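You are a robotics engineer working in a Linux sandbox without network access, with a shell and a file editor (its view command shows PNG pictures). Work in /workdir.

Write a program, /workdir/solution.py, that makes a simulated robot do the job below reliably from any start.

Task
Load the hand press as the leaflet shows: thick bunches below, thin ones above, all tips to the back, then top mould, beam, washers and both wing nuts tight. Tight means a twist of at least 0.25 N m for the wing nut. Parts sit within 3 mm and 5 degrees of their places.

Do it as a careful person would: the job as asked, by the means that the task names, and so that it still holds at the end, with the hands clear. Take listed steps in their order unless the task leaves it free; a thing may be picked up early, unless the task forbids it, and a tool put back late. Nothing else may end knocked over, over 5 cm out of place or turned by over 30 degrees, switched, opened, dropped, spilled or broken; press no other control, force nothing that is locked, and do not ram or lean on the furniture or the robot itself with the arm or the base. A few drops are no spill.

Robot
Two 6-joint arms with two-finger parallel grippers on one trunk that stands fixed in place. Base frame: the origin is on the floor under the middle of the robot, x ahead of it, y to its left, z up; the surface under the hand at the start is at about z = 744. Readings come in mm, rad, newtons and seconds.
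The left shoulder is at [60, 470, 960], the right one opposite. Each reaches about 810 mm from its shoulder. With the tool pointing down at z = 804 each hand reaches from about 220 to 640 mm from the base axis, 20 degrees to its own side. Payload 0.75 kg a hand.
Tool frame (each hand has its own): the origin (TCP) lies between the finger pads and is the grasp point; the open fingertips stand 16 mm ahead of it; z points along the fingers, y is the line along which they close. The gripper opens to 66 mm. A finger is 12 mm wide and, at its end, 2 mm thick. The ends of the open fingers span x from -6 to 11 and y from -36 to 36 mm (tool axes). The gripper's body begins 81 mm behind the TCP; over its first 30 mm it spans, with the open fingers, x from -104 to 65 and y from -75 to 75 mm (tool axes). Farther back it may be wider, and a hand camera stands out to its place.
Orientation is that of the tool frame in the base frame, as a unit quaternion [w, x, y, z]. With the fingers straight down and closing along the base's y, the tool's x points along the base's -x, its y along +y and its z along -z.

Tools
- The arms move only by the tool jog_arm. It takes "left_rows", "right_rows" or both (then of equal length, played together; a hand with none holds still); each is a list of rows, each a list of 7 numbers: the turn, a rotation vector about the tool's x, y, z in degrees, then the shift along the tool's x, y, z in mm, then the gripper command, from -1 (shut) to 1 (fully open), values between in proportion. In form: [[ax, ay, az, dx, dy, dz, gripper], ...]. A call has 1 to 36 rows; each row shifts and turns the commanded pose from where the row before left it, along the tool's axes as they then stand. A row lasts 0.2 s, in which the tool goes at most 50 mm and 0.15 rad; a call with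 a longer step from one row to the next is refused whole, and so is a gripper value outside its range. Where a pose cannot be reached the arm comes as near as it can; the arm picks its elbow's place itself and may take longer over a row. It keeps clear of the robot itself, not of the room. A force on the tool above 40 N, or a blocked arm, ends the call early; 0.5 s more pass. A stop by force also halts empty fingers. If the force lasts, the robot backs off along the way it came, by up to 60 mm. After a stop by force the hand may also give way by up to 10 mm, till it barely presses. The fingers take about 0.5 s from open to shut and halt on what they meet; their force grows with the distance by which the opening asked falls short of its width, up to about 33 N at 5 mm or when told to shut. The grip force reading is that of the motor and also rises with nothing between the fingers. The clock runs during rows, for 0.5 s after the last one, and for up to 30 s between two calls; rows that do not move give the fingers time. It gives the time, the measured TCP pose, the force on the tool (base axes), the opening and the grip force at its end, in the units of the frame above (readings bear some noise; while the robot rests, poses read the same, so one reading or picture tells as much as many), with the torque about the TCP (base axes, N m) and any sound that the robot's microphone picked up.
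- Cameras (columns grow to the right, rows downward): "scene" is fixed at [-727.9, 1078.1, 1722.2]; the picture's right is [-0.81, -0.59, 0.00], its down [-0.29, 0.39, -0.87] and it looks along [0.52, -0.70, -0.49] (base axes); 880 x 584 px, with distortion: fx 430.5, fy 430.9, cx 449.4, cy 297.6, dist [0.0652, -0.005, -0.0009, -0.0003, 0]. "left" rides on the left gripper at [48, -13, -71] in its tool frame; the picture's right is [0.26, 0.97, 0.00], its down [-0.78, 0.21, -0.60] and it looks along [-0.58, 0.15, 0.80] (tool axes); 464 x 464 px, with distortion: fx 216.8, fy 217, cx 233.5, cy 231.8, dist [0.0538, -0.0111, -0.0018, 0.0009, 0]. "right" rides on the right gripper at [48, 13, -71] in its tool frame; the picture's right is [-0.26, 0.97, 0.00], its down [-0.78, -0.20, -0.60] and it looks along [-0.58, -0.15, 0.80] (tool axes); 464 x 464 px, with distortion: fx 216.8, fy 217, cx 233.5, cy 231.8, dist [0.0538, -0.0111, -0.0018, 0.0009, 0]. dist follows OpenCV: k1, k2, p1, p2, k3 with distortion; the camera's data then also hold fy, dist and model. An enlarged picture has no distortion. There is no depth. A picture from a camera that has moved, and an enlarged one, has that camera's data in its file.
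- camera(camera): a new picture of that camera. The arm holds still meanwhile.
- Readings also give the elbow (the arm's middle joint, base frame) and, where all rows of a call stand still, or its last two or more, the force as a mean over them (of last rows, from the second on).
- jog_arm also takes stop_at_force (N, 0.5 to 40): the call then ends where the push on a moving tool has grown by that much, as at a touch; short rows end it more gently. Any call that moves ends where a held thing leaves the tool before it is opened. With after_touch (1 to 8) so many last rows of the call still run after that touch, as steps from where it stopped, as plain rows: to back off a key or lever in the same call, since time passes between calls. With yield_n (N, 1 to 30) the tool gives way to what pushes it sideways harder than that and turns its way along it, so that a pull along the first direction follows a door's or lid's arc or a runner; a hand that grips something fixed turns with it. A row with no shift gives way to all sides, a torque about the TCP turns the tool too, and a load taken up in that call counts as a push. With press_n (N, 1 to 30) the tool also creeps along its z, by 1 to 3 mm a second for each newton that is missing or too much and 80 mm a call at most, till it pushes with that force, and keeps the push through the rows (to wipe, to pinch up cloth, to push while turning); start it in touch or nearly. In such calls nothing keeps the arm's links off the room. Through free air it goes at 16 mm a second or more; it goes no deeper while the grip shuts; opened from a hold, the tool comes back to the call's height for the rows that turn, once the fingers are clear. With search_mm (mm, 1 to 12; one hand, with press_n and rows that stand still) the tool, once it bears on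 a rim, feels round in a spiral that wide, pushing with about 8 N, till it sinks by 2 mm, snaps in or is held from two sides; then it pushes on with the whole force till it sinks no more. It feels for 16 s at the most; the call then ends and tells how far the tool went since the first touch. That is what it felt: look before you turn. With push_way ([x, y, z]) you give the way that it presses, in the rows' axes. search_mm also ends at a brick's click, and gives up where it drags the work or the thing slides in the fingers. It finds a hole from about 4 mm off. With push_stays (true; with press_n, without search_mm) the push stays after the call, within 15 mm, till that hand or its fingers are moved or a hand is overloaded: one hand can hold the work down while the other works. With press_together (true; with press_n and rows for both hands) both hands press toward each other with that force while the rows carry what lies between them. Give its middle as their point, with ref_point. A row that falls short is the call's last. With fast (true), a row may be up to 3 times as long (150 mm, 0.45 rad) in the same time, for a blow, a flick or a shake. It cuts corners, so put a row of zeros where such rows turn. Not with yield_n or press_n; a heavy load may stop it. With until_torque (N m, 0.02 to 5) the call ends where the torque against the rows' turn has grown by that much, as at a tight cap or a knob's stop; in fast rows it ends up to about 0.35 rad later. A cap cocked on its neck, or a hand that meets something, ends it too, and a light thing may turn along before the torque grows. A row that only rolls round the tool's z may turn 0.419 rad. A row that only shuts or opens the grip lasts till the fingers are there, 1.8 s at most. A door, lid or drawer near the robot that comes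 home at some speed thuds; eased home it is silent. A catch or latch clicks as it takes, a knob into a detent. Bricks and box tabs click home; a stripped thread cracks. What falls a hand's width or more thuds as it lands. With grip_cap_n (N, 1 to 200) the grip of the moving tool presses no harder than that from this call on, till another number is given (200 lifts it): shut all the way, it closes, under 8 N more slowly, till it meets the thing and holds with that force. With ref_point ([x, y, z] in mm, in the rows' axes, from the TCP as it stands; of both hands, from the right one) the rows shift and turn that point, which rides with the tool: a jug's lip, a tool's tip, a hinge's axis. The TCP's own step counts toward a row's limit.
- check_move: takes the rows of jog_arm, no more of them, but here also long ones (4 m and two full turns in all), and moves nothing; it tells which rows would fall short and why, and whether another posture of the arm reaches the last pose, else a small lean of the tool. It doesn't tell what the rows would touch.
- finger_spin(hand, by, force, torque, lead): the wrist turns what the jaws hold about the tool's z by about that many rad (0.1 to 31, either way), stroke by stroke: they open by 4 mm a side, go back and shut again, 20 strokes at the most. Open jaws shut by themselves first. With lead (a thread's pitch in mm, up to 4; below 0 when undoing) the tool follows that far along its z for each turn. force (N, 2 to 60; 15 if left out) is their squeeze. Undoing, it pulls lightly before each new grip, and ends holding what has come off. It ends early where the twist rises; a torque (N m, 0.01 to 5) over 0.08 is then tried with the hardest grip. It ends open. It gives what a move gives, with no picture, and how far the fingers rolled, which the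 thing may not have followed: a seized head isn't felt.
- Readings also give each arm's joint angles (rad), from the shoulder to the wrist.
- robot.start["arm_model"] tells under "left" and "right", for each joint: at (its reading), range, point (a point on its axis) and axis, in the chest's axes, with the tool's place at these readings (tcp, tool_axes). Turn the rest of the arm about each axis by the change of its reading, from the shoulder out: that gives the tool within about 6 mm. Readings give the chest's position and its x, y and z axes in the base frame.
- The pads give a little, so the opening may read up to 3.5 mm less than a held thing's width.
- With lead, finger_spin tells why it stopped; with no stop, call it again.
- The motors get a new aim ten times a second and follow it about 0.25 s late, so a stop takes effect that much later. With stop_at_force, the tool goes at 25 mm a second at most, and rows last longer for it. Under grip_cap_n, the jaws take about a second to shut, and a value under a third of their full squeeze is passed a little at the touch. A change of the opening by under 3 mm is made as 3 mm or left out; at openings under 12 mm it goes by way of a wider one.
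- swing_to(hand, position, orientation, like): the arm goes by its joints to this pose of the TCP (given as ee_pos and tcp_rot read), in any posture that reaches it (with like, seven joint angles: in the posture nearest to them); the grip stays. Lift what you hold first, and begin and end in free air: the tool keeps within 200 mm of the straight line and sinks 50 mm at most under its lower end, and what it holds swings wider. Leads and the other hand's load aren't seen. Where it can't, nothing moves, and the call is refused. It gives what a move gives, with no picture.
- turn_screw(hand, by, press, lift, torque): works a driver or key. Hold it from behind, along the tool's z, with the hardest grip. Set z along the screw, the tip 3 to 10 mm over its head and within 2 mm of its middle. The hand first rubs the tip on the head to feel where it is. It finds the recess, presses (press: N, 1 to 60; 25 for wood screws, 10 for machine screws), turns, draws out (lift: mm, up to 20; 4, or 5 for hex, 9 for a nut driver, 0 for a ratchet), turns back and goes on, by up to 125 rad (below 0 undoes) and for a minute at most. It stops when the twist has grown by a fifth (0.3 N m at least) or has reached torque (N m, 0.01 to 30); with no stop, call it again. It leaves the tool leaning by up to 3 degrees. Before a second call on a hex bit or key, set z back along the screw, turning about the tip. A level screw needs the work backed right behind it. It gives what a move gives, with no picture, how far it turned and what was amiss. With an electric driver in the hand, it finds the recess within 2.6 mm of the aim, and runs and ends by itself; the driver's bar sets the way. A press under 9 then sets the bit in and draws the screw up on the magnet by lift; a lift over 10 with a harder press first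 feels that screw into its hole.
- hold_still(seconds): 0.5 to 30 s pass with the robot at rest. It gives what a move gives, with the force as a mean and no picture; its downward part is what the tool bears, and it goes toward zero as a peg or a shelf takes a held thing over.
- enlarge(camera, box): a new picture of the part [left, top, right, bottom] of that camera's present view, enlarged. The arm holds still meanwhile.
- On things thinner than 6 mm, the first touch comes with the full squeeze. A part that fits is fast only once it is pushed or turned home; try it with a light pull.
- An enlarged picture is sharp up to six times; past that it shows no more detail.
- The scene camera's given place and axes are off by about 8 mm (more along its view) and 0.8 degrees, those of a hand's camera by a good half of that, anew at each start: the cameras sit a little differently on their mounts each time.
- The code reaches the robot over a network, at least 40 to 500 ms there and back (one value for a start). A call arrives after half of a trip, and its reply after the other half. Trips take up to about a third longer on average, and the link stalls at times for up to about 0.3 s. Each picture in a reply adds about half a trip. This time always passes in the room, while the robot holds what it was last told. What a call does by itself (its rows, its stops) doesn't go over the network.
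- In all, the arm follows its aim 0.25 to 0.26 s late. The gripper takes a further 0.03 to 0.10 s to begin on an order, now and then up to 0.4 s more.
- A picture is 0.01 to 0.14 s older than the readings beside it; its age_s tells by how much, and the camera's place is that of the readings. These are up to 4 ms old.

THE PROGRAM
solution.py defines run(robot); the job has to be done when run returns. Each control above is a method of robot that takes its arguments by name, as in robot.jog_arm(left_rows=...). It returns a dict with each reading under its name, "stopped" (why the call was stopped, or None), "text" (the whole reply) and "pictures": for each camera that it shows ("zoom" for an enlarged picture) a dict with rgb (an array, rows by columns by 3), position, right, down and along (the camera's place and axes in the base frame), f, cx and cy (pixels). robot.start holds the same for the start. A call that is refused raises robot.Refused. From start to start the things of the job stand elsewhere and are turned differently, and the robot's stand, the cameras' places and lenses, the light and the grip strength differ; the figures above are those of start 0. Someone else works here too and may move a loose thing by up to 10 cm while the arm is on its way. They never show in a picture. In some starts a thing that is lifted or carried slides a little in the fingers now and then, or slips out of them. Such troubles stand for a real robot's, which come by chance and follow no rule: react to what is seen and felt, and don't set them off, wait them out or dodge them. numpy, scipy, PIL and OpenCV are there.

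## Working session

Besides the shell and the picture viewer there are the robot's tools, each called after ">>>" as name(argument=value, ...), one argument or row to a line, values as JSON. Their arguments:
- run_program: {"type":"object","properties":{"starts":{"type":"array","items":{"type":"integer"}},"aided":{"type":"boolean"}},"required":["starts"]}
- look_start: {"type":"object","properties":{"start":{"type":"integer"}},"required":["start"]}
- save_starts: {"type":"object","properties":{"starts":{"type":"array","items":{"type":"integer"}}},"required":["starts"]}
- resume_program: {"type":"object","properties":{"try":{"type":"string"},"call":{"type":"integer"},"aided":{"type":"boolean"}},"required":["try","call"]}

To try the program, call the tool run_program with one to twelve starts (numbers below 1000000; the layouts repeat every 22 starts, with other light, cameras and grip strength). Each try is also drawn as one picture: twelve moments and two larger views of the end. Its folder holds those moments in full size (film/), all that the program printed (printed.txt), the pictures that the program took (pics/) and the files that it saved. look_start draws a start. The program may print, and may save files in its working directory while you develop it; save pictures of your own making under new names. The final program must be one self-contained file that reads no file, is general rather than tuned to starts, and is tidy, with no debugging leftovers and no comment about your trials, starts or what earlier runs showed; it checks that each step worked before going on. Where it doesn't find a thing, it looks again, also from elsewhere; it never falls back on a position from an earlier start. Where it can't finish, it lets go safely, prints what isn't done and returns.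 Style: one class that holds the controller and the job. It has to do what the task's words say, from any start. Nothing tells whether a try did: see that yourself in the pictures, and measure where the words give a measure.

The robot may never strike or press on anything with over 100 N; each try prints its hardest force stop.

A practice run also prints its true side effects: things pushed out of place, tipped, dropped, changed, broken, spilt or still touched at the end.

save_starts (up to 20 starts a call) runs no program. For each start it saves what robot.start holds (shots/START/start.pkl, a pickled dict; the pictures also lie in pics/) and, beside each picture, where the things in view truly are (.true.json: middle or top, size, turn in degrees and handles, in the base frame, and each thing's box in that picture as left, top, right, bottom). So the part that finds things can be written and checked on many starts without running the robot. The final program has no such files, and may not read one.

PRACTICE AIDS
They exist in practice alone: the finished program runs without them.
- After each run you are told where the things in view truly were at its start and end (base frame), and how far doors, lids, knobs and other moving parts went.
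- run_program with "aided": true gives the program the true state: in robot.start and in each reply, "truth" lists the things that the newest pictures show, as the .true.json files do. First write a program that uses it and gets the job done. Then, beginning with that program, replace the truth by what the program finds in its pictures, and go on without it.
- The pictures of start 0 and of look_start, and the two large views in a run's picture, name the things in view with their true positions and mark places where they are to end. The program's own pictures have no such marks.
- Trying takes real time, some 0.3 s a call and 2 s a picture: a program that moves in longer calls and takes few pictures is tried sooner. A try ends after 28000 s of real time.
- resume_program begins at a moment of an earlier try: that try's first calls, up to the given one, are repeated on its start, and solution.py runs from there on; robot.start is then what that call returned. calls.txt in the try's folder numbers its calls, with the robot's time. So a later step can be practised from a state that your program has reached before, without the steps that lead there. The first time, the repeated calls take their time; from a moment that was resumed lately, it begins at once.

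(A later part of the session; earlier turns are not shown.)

```bash
cd /workdir/dev; ls; ls /workdir; cat lg lr tr; ./lg 046_start35 STOPPED | grep -v "left the tool" | head -40
```

```text
V5.pkl
a1.py
a2.py
a3.py
a4.py
a5.py
a6.py
a7.py
a8.py
a9.py
b1.py
b2.py
b3.py
b4.py
base0.py
build.py
c1.py
c10.py
c11.py
c12.py
c13.py
c14.py
c15.py
c16.py
c17.py
c18.py
c19.py
c2.py
c20.py
c21.py
c22.py
c3.py
c4.py
c5.py
c6.py
c7.py
c8.py
c9.py
cal0_0.5.npy
cal0_0.npy
dbg.py
dry.py
e.py
e1.py
e2.py
e3.py
ed.py
f1.py
fl.py
h1.py
h2.py
k1.py
k2.py
k3.py
kin0.py
lg
log.txt
lr
m1.py
m2.py
m3.py
m4.py
m5.py
meas.py
n1.py
n2.py
n3.py
n4.py
n5.py
off.py
ov.py
p1.py
p2.py
p3.py
p4.py
p5.py
p6.py
p7.py
parts
plot.py
prof.py
py
r1.py
r2.py
s1.py
s2.py
s3.py
s4.py
s5.py
sfm.py
sfm_004_start0.pkl
sfm_004_start6.pkl
t1.py
t10.py
t11.py
t12.py
t13.py
t14.py
t15.py
t16.py
t17.py
t18.py
t19.py
t2.py
t3.py
t4.py
t5.py
t6.py
t7.py
t8.py
t9.py
tr
tw
v1.py
vw.py
w1
w1.py
w2.py
wt.py
dev
pics
runs
shots
solution.py
start0
#!/bin/bash
# lg run [grep pattern] : compact log
grep -E "${2:-.}" /workdir/runs/$1/log.txt | grep -v "stops so far" | sed -E 's/ +/ /g; s/\[ /[/g; s/ \]/]/g; s/\. / /g; s/\.\]/]/g; s/ [0-9]+s\]/]/; s/-0 /0 /g; s/ \(the readings.*//; s/; the commanded.*//; s/the force on the tool passed its limit//' | cut -c1-${W:-150}
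#!/bin/bash
/workdir/dev/lg $1 | awk -F'[][]' "\$2>=$2 && \$2<=$3"
#!/bin/bash
# tr run : troubles in brief (first N)
/workdir/dev/lg $1 "^\[" | awk '/MARK/{m=$3} /inspect/{k=$3 $4} /TROUBLE/{t=$0; sub(/.*TROUBLE /,"",t); sub(/stopped in row /,"r",t); sub(/ \(.*hand\): /," ",t); sub(/the held thing left the tool/,"SLIP",t); printf "%s %s after %s: %s; ", $1, substr(k,1,7), last, t; if(++n>='${N:-8}') exit} !/STOPPED|TROUBLE/{last=$2} END{print ""}'
[585] STOPPED stopped in row 7 (left hand): the arm was blocked
[589] STOPPED stopped in row 7 (left hand):  at 62 N
[590] STOPPED stopped in row 4 (left hand):  at 58 N
[591] STOPPED stopped in row 4 (left hand):  at 98 N
[875] STOPPED stopped in row 11 (left hand):  at 40 N
[894] STOPPED stopped in row 7 (right hand):  at 40 N
[1144] STOPPED stopped in row 2 (right hand):  at 40 N
```

```bash
cd /workdir/dev; W=220 ./lr 046_start35 555 610; ls /workdir/runs/046_start35 /workdir/runs/046_start35/film; sed -n '578,596p' /workdir/runs/046_start35/calls.txt | cut -c1-400
```

```text
[555] hover 1.0 60 [-0.34 0.12 0] [48.61 0.39]
[557] at grasp [0.39 0.25 0.27 0 0 -0]
[558] shut 25.8 24.1
[561] ODD {'left hand out of reach, approached as far as the arm can': "row 9 (row 9: the arm can't take that pose from this posture; short by 6.0 mm and 0.035 rad)"}
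[565] hold 0.92 131 [-0.8 0.1 0.1 -7.9 -6.1 -6.3]
[573] over [0 0.3 3.9 3.8 0.8 -1.4]
[574] lower 127.0 [0 0.6 127.7 0.9 2.2 2.3] [2.2, -2.9, 1.1]
[575] lower 109.0 [-0.3 0.9 109.6 -0.2 0.8 1.4] [1.9, -2.8, 1.3]
[576] lower 95.5 [-0.9 1.1 97.3 -0.9 0.8 -0.8] [1.5, -2.4, 1.6]
[577] lower 78.0 [-1.5 0.8 79.6 0.8 3.3 3.5] [-7.8, 9.5, 0.7]
[578] lower 59.5 [0.6 1 66.7 1.2 -10 -6] [1.4, -1.2, 4.6]
[579] shaken
[580] lower 59.5 [1.1 1.4 65.8 3.7 -11 -11.4] [-7.8, 12.4, 1.4]
[581] shaken
[582] lower 59.5 [-0.3 1 65.2 4.6 -14.2 -9] [-9.7, 14.5, 3.8]
[583] shaken
[584] lower 59.5 [-0.7 0.3 64.7 3.6 -4.1 -6.7] [-12.1, 15.4, 1.9]
[585] STOPPED stopped in row 7 (left hand): the arm was blocked
[585] TROUBLE stopped in row 7 (left hand): the arm was blocked
[589] STOPPED stopped in row 7 (left hand):  at 62 N
[590] STOPPED stopped in row 4 (left hand):  at 58 N
[591] STOPPED stopped in row 4 (left hand):  at 98 N
[592] ODD {'left hand out of reach, approached as far as the arm can': "row 11 (row 11: the arm can't take that pose from this posture; short by 11.0 mm and 0.07 rad)"}
[593] TROUBLE the arm fell short
[595] inspect top mould 0.96 154 [0.31 -0.36 -6] 0.0
[595] plan left 15.97 True [0 -0.42 39.84] [540.3 145.1 795.6 -84.2 48.9 2.7]
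[598] hover 0.42 30 [-0.62 0.65 2.89] [-32.33 -0.08]
[598] TROUBLE the top mould has moved
[602] inspect top mould 0.95 317 [0.42 -0.17 7] 51.04
[602] plan left 17.36 True [0 -6.77 35.6] [540.7 145 802.6 -84.2 50.4 6.4]
[605] hover 0.91 102 [0.29 0.24 0.06] [25.13 -0.04]
[607] at grasp [-0.44 -0.58 0.04 0 0 -0.01]
[608] shut 25.8 24.2
[610] lower 59.5 [2.1 -0.6 65.8 -9.5 -11.3 2.9] [15.1, -13.8, -6.7]
/workdir/runs/046_start35:
calls.txt
film
film.png
log.pkl
log.txt
pics
printed.txt
solution.py

/workdir/runs/046_start35/film:
00_0s.png
01_51s.png
02_166s.png
03_272s.png
04_426s.png
05_679s.png
06_1060s.png
07_1315s.png
08_1621s.png
09_1997s.png
10_2589s.png
11_3053s.png
578 1346.9 s jog_arm
579 1354.9 s jog_arm
580 1356.2 s jog_arm
581 1364.2 s jog_arm
582 1365.5 s jog_arm
583 1373.5 s jog_arm
584 1374.8 s jog_arm
585 1376.8 s jog_arm
586 1378.4 s jog_arm
587 1379.7 s jog_arm
588 1384.5 s jog_arm
589 1386.6 s jog_arm
590 1388.0 s jog_arm
591 1389.5 s jog_arm
592 1392.6 s jog_arm
593 1393.7 s jog_arm
594 1398.7 s jog_arm
595 1398.9 s enlarge
596 1400.4 s jog_arm
```

```bash
cd /workdir/dev; wc -l parts/*; cat parts/10_arm*
```

```text
    90 parts/00_head.py
   144 parts/05_util.py
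   248 parts/07_shapes.py
   267 parts/10_arm.py
    86 parts/20_view.py
   120 parts/30_calib.py
   138 parts/40_fit.py
   185 parts/45_find.py
   184 parts/50_plan.py
    54 parts/60_survey.py
   128 parts/70_grasp.py
   250 parts/75_handle.py
   162 parts/80_screw.py
   114 parts/90_job.py
  2170 total

class Trouble(Exception):
    """A step did not work."""


class Thing:
    """Something on the table. `screens` are the solids that may hide it from a camera."""

    def __init__(self, kind, pose):
        self.kind, self.shape, self.pose = kind, SHAPES[kind], pose
        self.screens, self.matt, self.done = [], self.shape.matt, False

    @property
    def middle(self):
        return apply(self.pose, self.shape.middle)


class PressLoader:
    """The controller for both arms and the job of loading the press."""

    def __init__(self, robot):
        self.robot = robot
        self.reading = dict(robot.start)
        self.arms = {}
        for hand in HANDS:
            model = robot.start["arm_model"][hand]
            shoulder = np.round(np.add(model["point"][1], robot.start["chest position"]))
            arm = Record(shoulder=shoulder, limits=np.array(model["range"])[JOINTS] + np.outer(SPARE, (1, -1)),
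                         error=np.zeros(len(ARM_SPREAD)), load=0.0,
                         grip=OPEN, held=None)
            self.arms[hand] = arm
            arm.q = self.read_joints(hand)
            tool = self.chain(hand, arm.q)[0]
            arm.command = frame(tool[:3, 3] + 9 * Z, DOWN)
            camera = self.stated_pose(robot.start["pictures"][hand])
            arm.mount = inverse(tool) @ camera
            arm.lens = self.optics(robot.start["pictures"][hand])
            side = SIDE[hand]
            arm.survey = [self.solve(hand, frame(row[:3], pointing(*np.radians(row[3:]))))
                          for row in np.multiply(SURVEY, (1, side, 1, side, 1, side))]
        self.table = USUAL_TABLE
        self.things, self.mishaps = [], []

    # ------------------------------------------------------------------ kinematics

    def chain(self, hand, q):
        """The tool's pose as the motors see it, and a point and the axis of each joint."""
        sign, shoulder = -SIDE[hand], self.arms[hand].shoulder
        waist = rot_z(sign * q[0])
        elbow = shoulder + waist @ rot_y(q[1]) @ UPPER_ARM
        forearm = waist @ rot_y(q[1] + q[2]) @ rot_z(sign * q[3])
        wrist = elbow + FOREARM * forearm[:, 2]
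        tool = forearm @ rot_y(q[4]) @ rot_z(sign * q[5])
        points = np.array([shoulder, shoulder, elbow, wrist, wrist, wrist])
        axes = np.array([sign * Z, waist[:, 1], waist[:, 1], sign * forearm[:, 2], forearm[:, 1],
                         sign * tool[:, 2]])
        return frame(wrist + WRIST * tool[:, 2], tool), points, axes

    def base_error(self, hand, error):
        shoulder, tilt = self.arms[hand].shoulder, rot([error[15], error[16], 0])
        return frame(shoulder + error[12:15] - tilt @ shoulder, tilt)

    def tool_at(self, hand, q, error=None):
        """Where the tool truly is at these joint readings."""
        error = self.arms[hand].error if error is None else error
        return self.base_error(hand, error) @ self.chain(hand, q + error[:6])[0]

    def tool(self, hand):
        return self.tool_at(hand, self.arms[hand].q)

    def mount(self, hand, error=None):
        """The hand camera's true pose in the tool's frame."""
        error = self.arms[hand].error if error is None else error
        return moved(self.arms[hand].mount, error[6:9], error[9:12])

    def solve_all(self, hand, poses, flex):
        """The joint readings that truly put the tool at each pose, or NaN where it is out of reach.

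        The sign of `flex` says which way the wrist is to be bent.
        """
        arm, sign, flex = self.arms[hand], -SIDE[hand], np.sign(flex)
        poses = inverse(self.base_error(hand, arm.error)) @ poses
        wrist = poses[:, :3, 3] - WRIST * poses[:, :3, 2] - arm.shoulder
        upper, crank = norm(UPPER_ARM), np.arctan2(UPPER_ARM[0], UPPER_ARM[2])
        cosine = np.clip((norm(wrist) ** 2 - upper ** 2 - FOREARM ** 2) / (2 * upper * FOREARM), -1, 1)
        bend, waist = np.arccos(cosine), heading(wrist.T)
        lean = (np.arctan2(norm(wrist[:, :2]), wrist[:, 2])
                - np.arctan2(FOREARM * np.sin(bend), upper + FOREARM * cosine))
        m = Rotation.from_euler("zy", -np.c_[waist, lean + bend]).as_matrix() @ poses[:, :3, :3]
        q = np.c_[sign * waist, lean - crank, bend + crank, sign * heading(flex * m[:, :, 2].T),
                  flex * np.arccos(np.clip(m[:, 2, 2], -1, 1)),
                  sign * np.arctan2(flex * m[:, 2, 1], -flex * m[:, 2, 0])] - arm.error[:6]
        within = np.all((q > arm.limits[:, 0]) & (q < arm.limits[:, 1]), 1)
        q[~within | (np.abs(cosine) > 0.997) | (flex * q[:, 4] < 0.15)] = np.nan
        return q

    def solve(self, hand, pose, flex=1):
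        q = self.solve_all(hand, pose[None], flex)[0]
        return None if np.isnan(q[0]) else q

    def read_joints(self, hand):
        """The joint angles, sharpened by the finer readings of the tool's and the elbow's places."""
        q = np.array(self.reading[hand + "_joint angles"])[JOINTS]
        pose, points, axes = self.chain(hand, q)
        turn = Rotation.from_quat(np.roll(self.reading[hand + "_tcp_rot"], -1)).as_matrix()
        elbow = np.cross(axes, points[2] - points).T * [1, 1, 0, 0, 0, 0]
        slopes = np.vstack([np.cross(axes, pose[:3, 3] - points).T, axes.T, elbow, np.eye(6)])
        misses = np.r_[gap(pose, frame(self.reading[hand + "_ee_pos"], turn)),
                       self.reading[hand + "_elbow"] - points[2], np.zeros(6)]
        noise = np.repeat([0.05, 0.0007, 0.05, 0.0006, 0.0006], 3)
        return q + np.linalg.lstsq(slopes / noise[:, None], misses / noise, rcond=None)[0]

    # ------------------------------------------------------------------ motion

    def call(self, name, **arguments):
        try:
            reply = getattr(self.robot, name)(**arguments)
        except self.robot.Refused as refusal:
            raise Trouble(str(refusal)) from refusal
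        if "left_ee_pos" in reply:
            self.reading = reply
            for hand, arm in self.arms.items():
                arm.q = self.read_joints(hand)
                if arm.held:
                    arm.held.pose = self.tool(hand) @ arm.hold
        return reply

    def opening(self, hand):
        return self.reading[hand + "_opening"]

    def row(self, hand, pose):
        """The jog row that takes a hand's commanded pose to this one."""
        arm = self.arms[hand]
        step = inverse(arm.command) @ pose
        turn, shift = np.degrees(rotvec(step)).round(1), step[:3, 3].round(1)
        arm.command = arm.command @ frame(shift, rot(np.radians(turn)))
        return np.r_[turn, shift, 2 * arm.grip / OPEN - 1].tolist()

    def drive(self, aims, **options):
        """Plays joint aims on one or both hands, a row each unless that is too far."""
        poses = [[self.arms[hand].command for hand in aims]]
        for joints in zip(*aims.values()):
            pairs = [(last, self.chain(hand, q)[0]) for last, hand, q in zip(poses[-1], aims, joints)]
            count = 1 + int(np.max(norm([gap(*pair).reshape(2, 3) for pair in pairs]) / (48, 0.14)))
            poses += [[blend(*pair, (k + 1) / count) for pair in pairs] for k in range(count)]
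        for first in range(1, len(poses), 36):
            rows = {hand + "_rows": [self.row(hand, step[k]) for step in poses[first:first + 36]]
                    for k, hand in enumerate(aims)}
            reply = self.call("jog_arm", **rows, **options)
            if reply["stopped"] or "out of reach" in reply["text"]:
                for hand in aims:
                    arm = self.arms[hand]
                    arm.command = self.chain(hand, self.aim(hand, arm.q, 0))[0]
                raise Trouble(reply["stopped"] or "the arm fell short")

    def aim(self, hand, q, way):
        """The aim that brings the joints to q against the arm's weight, its load and its friction."""
        arm = self.arms[hand]
        tool, points, axes = self.chain(hand, q)
        sag = (SAG * np.cross(axes, apply(tool, -100 * Z) - points)[:, 2]
               + arm.load / STIFFNESS * np.cross(axes, tool[:3, 3] - points)[:, 2])
        return q + sag + way * (SLACK + np.abs(sag) * [0, 0.52, 0, 0, 0, 0])

    def follow(self, paths, free=True, rest=0, **options):
        """Follows joint paths. In free air, what is missed at the end corrects later aims."""
        aims, ways = {}, {}
        for hand, path in paths.items():
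            path = self.eased(self.arms[hand], path, free) if len(paths) == 1 else path
            ways[hand] = self.friction_ways(self.arms[hand].q, path)
            aims[hand] = [self.aim(hand, q, way) for q, way in zip(path, ways[hand])]
            aims[hand] += aims[hand][-1:] * rest
        self.drive(aims, **options)
        for hand, path in paths.items():
            arm, aim = self.arms[hand], aims[hand][-1]
            if free and np.abs(path[-1] - arm.q).max() < 0.2:
                miss = 0.6 * np.abs(ways[hand][-1]) * np.clip(path[-1] - arm.q, -0.03, 0.03)
                arm.command = arm.command @ inverse(self.chain(hand, aim)[0]) @ self.chain(hand, aim - miss)[0]

    @staticmethod
    def eased(arm, path, free):
        """A path on which a stretched arm goes slowly and does not move shoulder and elbow against each other.

        Their friction together would read as a force that stops the arm, so the rising one goes first.
        """
        steps = [arm.q]
        for a, b in zip([arm.q, *path], path):
            pace = 0.25 if free and min(a[2], b[2]) > 0.95 + 0.07 * arm.load else 0.05
            for q in np.linspace(a, b, 2 + int(abs(b[2] - a[2]) / pace))[1:]:
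                step = (q - steps[-1]) * (0, 1, 1, 0, 0, 0)
                if free and step[1] * step[2] < 0 and q[2] < (0.8 + 0.09 * arm.load if step[2] > 0 else 0.72):
                    steps += [np.where(step > 0, steps[-1], q)] * 2 + [q]
                steps.append(q)
        return steps[1:]

    @staticmethod
    def friction_ways(start, path, width=0.0015):
        """For each step and joint, the side (-1 to 1) from which the joint is being dragged."""
        way, ways = np.zeros(6), []
        for step in np.diff([start, *path], axis=0):
            way = np.clip(way + step / width, -1, 1)
            if step[1:3].any():
                way[1:3] = np.where(step[1:3] != 0, way[1:3], 0.7 * way[2:0:-1])
            ways.append(way)
        return np.array(ways)

    def joint_line(self, hand, start, goal, count=None):
        """A straight path in joint space, in steps that fit into jog rows."""
        return list(np.linspace(start, goal, (count or self.row_count(hand, start, goal)) + 1)[1:])

    def row_count(self, hand, start, goal):
        poses = [self.chain(hand, q)[0] for q in np.linspace(start, goal, 7)]
        steps = np.array([gap(a, b) for a, b in zip(poses, poses[1:])])
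        return int(6 * max(norm(steps[:, :3]).max() / 26, norm(steps[:, 3:]).max() / 0.1)) + 1


    def straight(self, hand, start, goal, step=25.0):
        """A straight path of the tool from joint angles to a pose."""
        begin, path = self.tool_at(hand, start), [start]
        way = gap(begin, goal)
        count = int(max(norm(way[:3]) / step, norm(way[3:]) / 0.08)) + 1
        for share in np.arange(1, count + 1) / count:
            q = self.solve(hand, blend(begin, goal, share), start[4])
                raise Trouble("a pose is out of reach")
            path.append(q)
        return path[1:]

    def persist(self, hand, find_path, **options):
        """Follows a path, and finds it anew after a stop by the joints' friction."""
        for attempt in range(4):
            path = find_path()
            try:
                return self.follow({hand: path}, **options)
            except Trouble as trouble:
                if attempt == 3 or not self.still_holds(hand):
                    raise trouble

    def still_holds(self, hand):
        return not self.arms[hand].held or self.opening(hand) > 1

    def glide(self, hand, goal, step=25.0, **options):
        self.persist(hand, lambda: self.straight(hand, self.arms[hand].q, goal, step), **options)

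    def settle(self, hand, goal, across=1.0, height=1.5, tries=5):
        """Brings the tool to a pose and corrects it till it is that near."""
        held = self.arms[hand].held
        span = 0.7 * held.shape.size if held else 40
        for tried in range(tries + 1):
            miss = gap(self.tool(hand), goal)
            if tried > 1 and norm(miss[:3]) > 13:
                raise Trouble("the hand is held up")
            if tried == tries or max(norm(miss[:2]), norm(miss[3:]) * span) < across and abs(miss[2]) < height:
                return
            self.glide(hand, goal, 12, rest=1)

    def bear(self, hand, wrenches, **options):
        """Leans on what the tool touches with each force (N) and torque (N mm) in turn, a row each."""
        q = self.arms[hand].q
        tool, points, axes = self.chain(hand, q)
        torques = wrenches @ np.vstack([np.cross(axes, tool[:3, 3] - points).T, axes.T]) / STIFFNESS
        self.drive({hand: [self.aim(hand, q, np.clip(lean / 0.003, -1, 1)) + lean for lean in torques]}, **options)

    def set_grip(self, hand, opening, rows=3, **options):
        self.arms[hand].grip = opening
        still = [0.0] * 6 + [2 * opening / OPEN - 1]
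        self.call("jog_arm", **{hand + "_rows": [still] * rows}, **options)
```

```bash
cd /workdir/dev; cat parts/75_handle.py parts/90_job.py
```

```text
    # ------------------------------------------------------------------ handling things

    def looseness(self, thing):
        """How far a thing may be from the pose that it is taken to have."""
        askew = thing.kind in LAYERS and thing.pose[2, 3] > self.table + 3
        return leeway(ASKEW if askew else thing.shape.loose, thing.pose)

    def refit(self, thing, views, poses=None, spread=None):
        """The fit of a thing at or near the pose that it is taken to have.

        A bunch's outline is faint on the middle mould and like that of an empty groove, so its colour counts too.
        """
        for view in views:
            self.anchor(view)
        thing.screens = self.obstacles([thing, *self.of_kind("rack", "board")])
        fit = self.best_fit(thing, [thing.pose] if poses is None else poses, views,
                            self.looseness(thing) if spread is None else spread)
        if thing.kind in BUNCHES:
            faint = self.ground(fit.pose[None, :3, 3], [self.middle])[0] > self.table
            fit.share += 0.13 * faint - 0.6 * max(0.5 - self.likeness(thing, fit.pose, views), 0)
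        return fit

    def close_up(self, hand, thing, side=Z, near=None):
        """An enlarged picture of a thing from close by."""
        self.face(hand, thing, 120, side, near)
        return self.zoom(hand, apply(thing.pose, thing.shape.skin), 14)

    def close_ups(self, hand, thing, near):
        """Pictures of a thing from close by: from two sides unless it is large and lies flat."""
        if thing.kind in LAYERS and thing.pose[2, 2] > 0.999:
            return [self.close_up(hand, thing, Z, near)]
        across = thing.pose[:3, 1] if thing.kind in BUNCHES else self.arms[hand].shoulder - thing.middle + Y
        across = unit(np.cross(across, Z))
        across *= np.sign(across @ (self.arms[hand].shoulder - thing.middle))
        first = self.close_up(hand, thing, Z - 0.45 * across, near)
        return [first, self.close_up(hand, thing, unit(first.pose[:3, 3] - thing.middle) + 0.9 * across, near)]

    def measure(self, thing, views):
        """The best fit of a thing in any of the ways in which it may lie or hang near where it is taken to be."""
        flat, others = level(thing.pose, thing.pose[2, 3]), [other for other in self.things if other is not thing]
        if thing.kind in LAYERS and self.on_rods(thing.shape, flat):
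            perches = [flat, *(level(flat, self.table + z) for z in range(36, 140, 12))]
            return self.refit(thing, views, perches, leeway(THREADED, flat))
        guesses = [flat]
        if thing.kind in BUNCHES:
            guesses = [flat @ frame(along * Y) @ turn for along in (0, -16, 16) for turn in turns(Z, (0, 180))]
        if thing is self.middle:
            guesses += [self.resting(thing, flat @ frame(along * X), others) for along in (-GROOVE, GROOVE)]
        fits = [self.refit(thing, views, [thing.pose, *guesses])]
        for rod in (self.press.pose @ frame(x * X) for x in ROD_X if len(thing.shape.holes) == 1):
            if norm((rod - flat)[:2, 3]) < 30:
                perches = [rod @ moved(turn, z * Z) @ frame(rotation=rot_x(tilt))
                           for z, tilt in ((119, 0), (127, 0), (129, 0.5)) for turn in turns(Z, range(0, 360, 30))]
                fits.append(self.best_fit(thing, perches, views, leeway(PERCHED)))
        return max(fits, key=lambda fit: fit.merit)

    def inspect(self, hand, thing, near=None):
        """Measures a thing from close by, after seeking it if it is not where it was. Gives the views."""
        missed, views, mould = [], [], "mould" in thing.kind
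        while len(missed) < 4:
            if missed:
                self.seek(hand, thing, missed, views)
            views = self.close_ups(hand, thing, near)
            fit = self.measure(thing, views)
            self.say('inspect', thing.kind, fit.share, fit.met, gap(thing.pose, fit.pose)[:3], np.degrees(np.arccos(np.prod([unit(v.pose[:3, 3] - thing.middle) for v in views], 0).sum().clip(-1, 1))))  #DBG
            if self.convincing(thing, fit, 0.27 * len(views), 0.74 if mould else 0.62):
                thing.pose = (self.right_way_round(thing, fit.pose, views) if mould
                              else self.grounded(thing.shape, fit.pose))
                return views
            missed.append(thing.pose[:3, 3])
        raise Trouble(f"the {thing.kind} is nowhere to be seen")

    @staticmethod
    def convincing(thing, fit, part, share=0.62):
        """Whether a fit meets that part of all a thing's edges, and that share of those in view."""
        return fit.share > share and fit.met > part * len(thing.shape.edges)

    def seek(self, hand, thing, missed, views):
        """Looks for a thing, first round where it was and then all over, but not where it has been missed."""
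        if len(missed) == 1:
            self.face(hand, thing, 230)
            views, span = [*views, self.look(hand)], 170 + thing.shape.size
        else:
            views, span = views + self.look_round(), np.inf
        if thing.kind in FLAT:
            thing.pose = self.find_fallen(thing, views, self.bench_grid(5, thing.middle, span))
            return
        fits = [fit for overhang in (-6, 40)
                for fit in self.find_small(thing, views, self.bench_grid(2, thing.middle, span), 1, overhang)
                if fit.worth > 0.08 and all(norm(fit.pose[:3, 3] - place) > 10 for place in missed[1:])]
        if fits:
            thing.pose = max(fits, key=lambda fit: fit.worth).pose

    def grasp(self, thing, way, views):
        hand, hold, arm = way.hand, way.hold, self.arms[way.hand]
        arm.way, thing.pose = way, way.pose
        self.set_grip(hand, way.wide, 1)
        self.travel(hand, way.over)
        view = self.look(hand)
        spread = self.looseness(thing) / 2
        fit = self.fit(thing, thing.pose, [view], spread)
        self.say('hover', fit.share, fit.met, gap(thing.pose, fit.pose)[:3], np.degrees(np.arcsin(self.tool(hand)[2, :2])))  #DBG
        if not self.convincing(thing, fit, 0.1, 0.45):
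            raise Trouble(f"the {thing.kind} has moved")
        thing.pose = self.fit(thing, fit.pose, [*views, view], spread).pose
        grasp = slanted(thing.pose @ hold.pose, way.slant)
        way.pose = grasp @ inverse(hold.pose)
        self.settle(hand, moved(grasp, 16 * unit(Z - grasp[2, 1] * grasp[:3, 1])), 1.5, 4)
        self.settle(hand, moved(grasp, hold.sink * Z), 1.2, 1, 3)
        if hold.sink:
            self.glide(hand, grasp, 3, free=False)
        self.say('at grasp', gap(grasp, self.tool(hand)))  #DBG
        self.set_grip(hand, 0, 1, grip_cap_n=thing.shape.squeeze)
        self.say('shut', self.opening(hand), self.reading[hand + '_grasp_force'])  #DBG
        if abs(self.opening(hand) - hold.width + 1) > 3.5:
            raise Trouble(f"the fingers missed the {thing.kind}")
        arm.held, arm.load, arm.width = thing, thing.shape.weight, self.opening(hand)
        thing.matt = thing.kind in BUNCHES
        arm.hold = moved(inverse(hold.pose), (inverse(self.tool(hand)) @ grasp)[:3, 3] * (1, 0, 1))

    def heave(self, way):
        """Lifts a thing that has just been grasped. What is too heavy at that reach is first drawn nearer."""
        hand, thing, tool = way.hand, self.arms[way.hand].held, self.tool(way.hand)
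        excess = self.overload(hand, tool, thing.shape.weight, thing.middle) / (ARM_WEIGHT + thing.shape.weight)
        inward, obstacles = unit((self.arms[hand].shoulder - thing.middle) * (1, 1, 0)), self.obstacles([thing])
        draw = 4 * inward * leading(self.clearance(apply(thing.pose, thing.shape.skin) + length * inward, obstacles) > 5
                                    for length in np.arange(4, excess + 4, 4))
        if draw.any():
            self.glide(hand, moved(tool, draw + 3 * Z), 4, free=False)
        self.glide(hand, moved(tool, draw + way.rise * Z), 8)
        self.check_hold(hand)

    def check_hold(self, hand):
        if abs(self.opening(hand) - self.arms[hand].width) > 2.7:
            raise Trouble(f"the {self.arms[hand].held.kind} has slipped")

    def feel_hold(self, hand):
        """Measures where a hand holds its thing, which may have slid in the fingers."""
        arm, thing = self.arms[hand], self.arms[hand].held
        views = [self.zoom(eye, apply(thing.pose, thing.shape.skin), 18) for eye in HANDS]
        self.check_hold(hand)
        tool = self.tool(hand)
        fit = self.refit(thing, views, spread=lever(thing.pose[:3, 3] - tool[:3, 3]) @ leeway(thing.shape.slide, tool))
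        self.say('hold', fit.share, fit.met, mm(gap(arm.hold, inverse(tool) @ fit.pose)))  #DBG
        thing.pose, arm.hold = fit.pose, inverse(tool) @ fit.pose
        if thing.kind not in BUNCHES and (fit.share < 0.5 or norm(rotvec(arm.hold @ arm.way.hold.pose)) > 0.4):
            raise Trouble(f"the {thing.kind} has turned in the fingers")

    def lower(self, way, height, step=5.0, forward=0.0):
        """Takes a held thing to a height on its rods, and tells how far it has stayed above that."""
        arm, goal = self.arms[way.hand], level(way.pose, self.table + height)
        goal = moved(goal, -forward * self.press.pose[:3, 1])
        self.glide(way.hand, goal @ inverse(arm.hold), step, free=False, rest=1)
        self.say('lower', height, mm(gap(level(way.pose, self.table), arm.held.pose)), self.reading[way.hand + '_wrist_force'])  #DBG
        return arm.held.pose[2, 3] - goal[2, 3]

    def watch(self, hand):
        """Turns the other hand's camera on a held thing, from the side that the holding hand cannot judge."""
        thing, other, across = self.arms[hand].held, OTHER[hand], self.tool(hand)[:3, 1]
        across = across * np.sign(across @ (self.arms[other].shoulder - thing.middle))
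        self.face(other, thing, 170, across + (1 if thing.kind in BUNCHES else 0.6) * Z)

    def find_rods(self, way):
        """Brings the holes of a held thing over the rods and sets them lightly on the tips."""
        hand, arm, thing = way.hand, self.arms[way.hand], self.arms[way.hand].held
        top = level(way.pose, self.table + ROD_TOP)
        self.watch(hand)
        for attempt in range(10):
            self.feel_hold(hand)
            aside = rot_z(2.4 * attempt) @ X * (attempt > 3)
            self.settle(hand, moved(top, aside + 7 * Z) @ inverse(arm.hold), 3, 10, 1)
            self.settle(hand, moved(top, aside + 3 * Z) @ inverse(arm.hold), 0.6, 1.5, 8)
            self.say('over', mm(gap(top, thing.pose)))  #DBG
            short = self.lower(way, ROD_TOP - 4, 2)
            if thing.kind == "wing nut":
                self.feel_hold(hand)
                self.say('tip', mm(gap(top, thing.pose)))  #DBG
                if thing.pose[2, 3] < top[2, 3] - 1.3:
                    return
            elif short < 2.5 or self.lower(way, ROD_TOP - 7, 2) < 3.5:
                return
            self.settle(hand, moved(top, 8 * Z) @ inverse(arm.hold), 1.5, 3)
        raise Trouble(f"the {thing.kind} does not go onto the rods")

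    def slide_down(self, way):
        """Slides a held thing down the rods, and shakes it where it catches.

        A mould is drawn to the front on the way, so that it clears the bunches' blunt ends.
        """
        thing, seat = self.arms[way.hand].held, way.pose[2, 3] - self.table
        stages = [(ROD_STEP + 5, 0), (ROD_STEP - 8.5 + way.drop, 0), (seat + 16, 0),
                  (seat - 2.5 + way.drop, 2.5 * ("mould" in thing.kind))]
        for height, forward in stages if thing.kind in LAYERS else [(seat + 5, 0)]:
            for attempt in range(5):
                if thing.pose[2, 3] < self.table + height + 1 or self.lower(way, height, 4, forward) < 4.5:
                    break
                self.bear(way.hand, SHAKE * (1 + attempt / 4))
                self.say('shaken')  #DBG

    def lay_in(self, way):
        """Lowers a bunch into its groove, blunt end first, and draws that end up to the groove's."""
        hand, arm = way.hand, self.arms[way.hand]
        self.watch(hand)
        self.feel_hold(hand)
        side, back = self.press.pose[:3, :2].T
        tool = moved(way.pose @ inverse(arm.hold), way.drop * Z, 0.05 * side)
        self.settle(hand, moved(tool, 3 * back + 9 * Z), 1.5, 4)
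        self.settle(hand, moved(tool, 3 * back), 1.2, 1, 3)
        self.glide(hand, moved(tool, -2.5 * back), 2, free=False, rest=1)

    def put(self, way):
        hand, arm, thing = way.hand, self.arms[way.hand], self.arms[way.hand].held
        self.travel(hand, way.over)
        if not way.goal:
            self.settle(hand, moved(way.pose @ inverse(arm.hold), 8 * Z), 2, 4)
            self.settle(hand, way.pose @ inverse(arm.hold), 2, 1.2, 2)
        elif thing.kind in BUNCHES:
            self.lay_in(way)
        elif thing.kind == "wing nut":
            self.start_nut(way)
        else:
            self.find_rods(way)
            self.slide_down(way)
        self.release(way)

    def release(self, way):
        arm = self.arms[way.hand]
        self.say('at put', way.drop, mm(gap(way.pose, arm.held.pose)), np.degrees(np.arcsin(self.tool(way.hand)[2, :2])))  #DBG
        arm.held.pose, arm.held, arm.load = way.pose, None, 0.0
        self.set_grip(way.hand, way.wide, 1, grip_cap_n=200)
        self.glide(way.hand, moved(self.tool(way.hand), (HOVER - 8 - way.drop) * Z), 12)

    def let_go(self, hand):
        """Lays back whatever a hand still holds, unless it is on the rods, and lifts the hand clear."""
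        arm, thing = self.arms[hand], self.arms[hand].held
        if thing:
            near = self.on_rods(thing.shape, thing.pose, 12)
            caught = near and thing.pose[2, 3] < self.table + ROD_TOP - 1.3
            if self.still_holds(hand) and not caught:
                if near:
                    self.lift(hand)
                return self.put(arm.way)
            arm.held, arm.load = None, 0.0
            if not caught:
                below = self.ground(thing.middle[None], [other for other in self.things if other is not thing])
                thing.pose = moved(thing.pose, (below - apply(thing.pose, thing.shape.skin)[:, 2].min()) * Z)
        if arm.grip < 23:
            self.set_grip(hand, min(self.opening(hand) + 14, OPEN), 1, grip_cap_n=200)
            self.lift(hand)

    # ------------------------------------------------------------------ the job

    def advance(self, thing, goal):
        """Makes one move that brings a thing towards a pose, and tells whether it has got there."""
        move = self.plan(thing, goal)
        hand, near = (move.pick.hand, move.pick.over) if move else (self.nearer_hand(thing.middle), None)
        self.park(OTHER[hand])
        views = self.inspect(hand, thing, near)
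        threaded = self.threaded(thing)
        if threaded and (thing.kind == "wing nut" or thing.kind == "washer" and thing.pose[2, 3] < goal[2, 3] + 2):
            return True
        if not (move := self.plan(thing, goal)):
            raise Trouble(f"no hand can bring the {thing.kind} to its place")
        self.say('plan', move.pick.hand, move.cost, move.put.goal, move.pick.hold.pose[:3, 3], show(thing.pose))  #DBG
        way = move.pick
        self.park(OTHER[way.hand])
        self.grasp(thing, way, views)
        if threaded:
            way.pose = level(thing.pose, goal[2, 3])
            self.watch(way.hand)
            self.slide_down(way)
            self.release(way)
            return True
        self.heave(way)
        self.put(move.put)
        return move.put.goal

    def check_seat(self, thing):
        """Makes sure with both cameras that a thing which has been let go sits where it was meant to."""
        shape, meant = thing.shape, thing.pose
        views = [self.zoom(hand, apply(meant, shape.skin), 14) for hand in HANDS]
        fit = self.refit(thing, views, spread=leeway(THREADED if thing.kind in LAYERS else shape.loose, meant))
        miss = apply(fit.pose, shape.skin) - apply(meant, shape.skin)
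        self.say('SEAT', thing.kind, fit.share, fit.met, miss[:, 2].max(), mm(gap(meant, fit.pose) @ leeway(1, self.press.pose)))  #DBG
        if not self.convincing(thing, fit, 0.2, 0.5) or max(miss[:, 2].max(), norm(miss.mean(0)[:2])) > TOLERANCE:
            thing.pose = fit.pose
            raise Trouble(f"the {thing.kind} is not in its place")
        if thing.kind not in BUNCHES:
            thing.pose = level(fit.pose, meant[2, 3])

    def next_thing(self, kind):
        """The topmost thing of a kind that is still to be loaded. Looks round if none is known."""
        loose = [thing for thing in self.of_kind(kind) if not thing.done]
        if not loose:
            fits = self.find_small(Thing(kind, None), self.look_round(), self.bench_grid(2), 1)
            if not fits:
                raise Trouble(f"a {kind} is nowhere to be seen")
            loose = [Thing(kind, fits[0].pose)]
            self.things += loose
        return max(loose, key=lambda thing: thing.middle[2])

    def load(self, thing, goal):
        """Brings a thing to its place in the press."""
        if not any(self.advance(thing, goal) for _ in range(5)):
            raise Trouble(f"the {thing.kind} does not get to its place")
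        if thing.kind == "wing nut":
            if not self.screw(thing, 0.6):
                raise Trouble("the wing nut does not go down its rod")
        else:
            self.check_seat(thing)
        thing.done = True

    def tighten(self):
        """Tightens both nuts, and then the first once more, as the second may have drawn the beam down."""
        first, second = self.of_kind("wing nut")
        tight = {nut for nut in (first, second, first) if self.insist(self.screw, nut)}
        if len(tight) < 2:
            raise Trouble("a wing nut cannot be felt to be tight")

    def withdraw(self):
        for hand in HANDS:
            self.park(hand)

    def insist(self, step, *arguments):
        """Does a step with free hands, and does it anew where it goes wrong."""
        self.mishaps = []
        for attempts_left in range(PATIENCE, -1, -1):
            try:
                for hand in HANDS:
                    self.let_go(hand)
                return step(*arguments)
            except Trouble as trouble:
                self.say('TROUBLE', trouble)  #DBG
                self.mishaps += [self.tool(hand) for hand in HANDS]
                if not attempts_left:
                    raise trouble

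    def run(self):
        """Does the leaflet's steps in their order, or as many of them as it can."""
        to_do = [(kind, frame((x, 0, height))) for kind, places, height in STEPS for x in places]
        to_do = to_do[max(0, sum(t.done for t in self.things) - 1):]  #DBG
        try:
            self.things or (  #DBG
            self.take_stock(self.insist(self.look_round))
            , self.mark('0'))  #DBG
            while to_do:
                kind, place = to_do[0]
                self.insist(self.load, self.insist(self.next_thing, kind), self.press.pose @ place)
                to_do.pop(0)
                self.mark(str(19 - len(to_do)))  #DBG
            self.tighten()
            print("The press is loaded and both wing nuts are tight.")
        except Trouble as trouble:
            undone = "".join(f"loading {count} x {kind}, " for kind, count in Counter(k for k, _ in to_do).items())
            print(f"Stopped: {trouble}. Not done: {undone}tightening the wing nuts.")
        try:
            self.insist(self.withdraw)
        except Trouble as trouble:
            print(f"The hands are not clear: {trouble}.")


def run(robot):
    PressLoader(robot).run()
```

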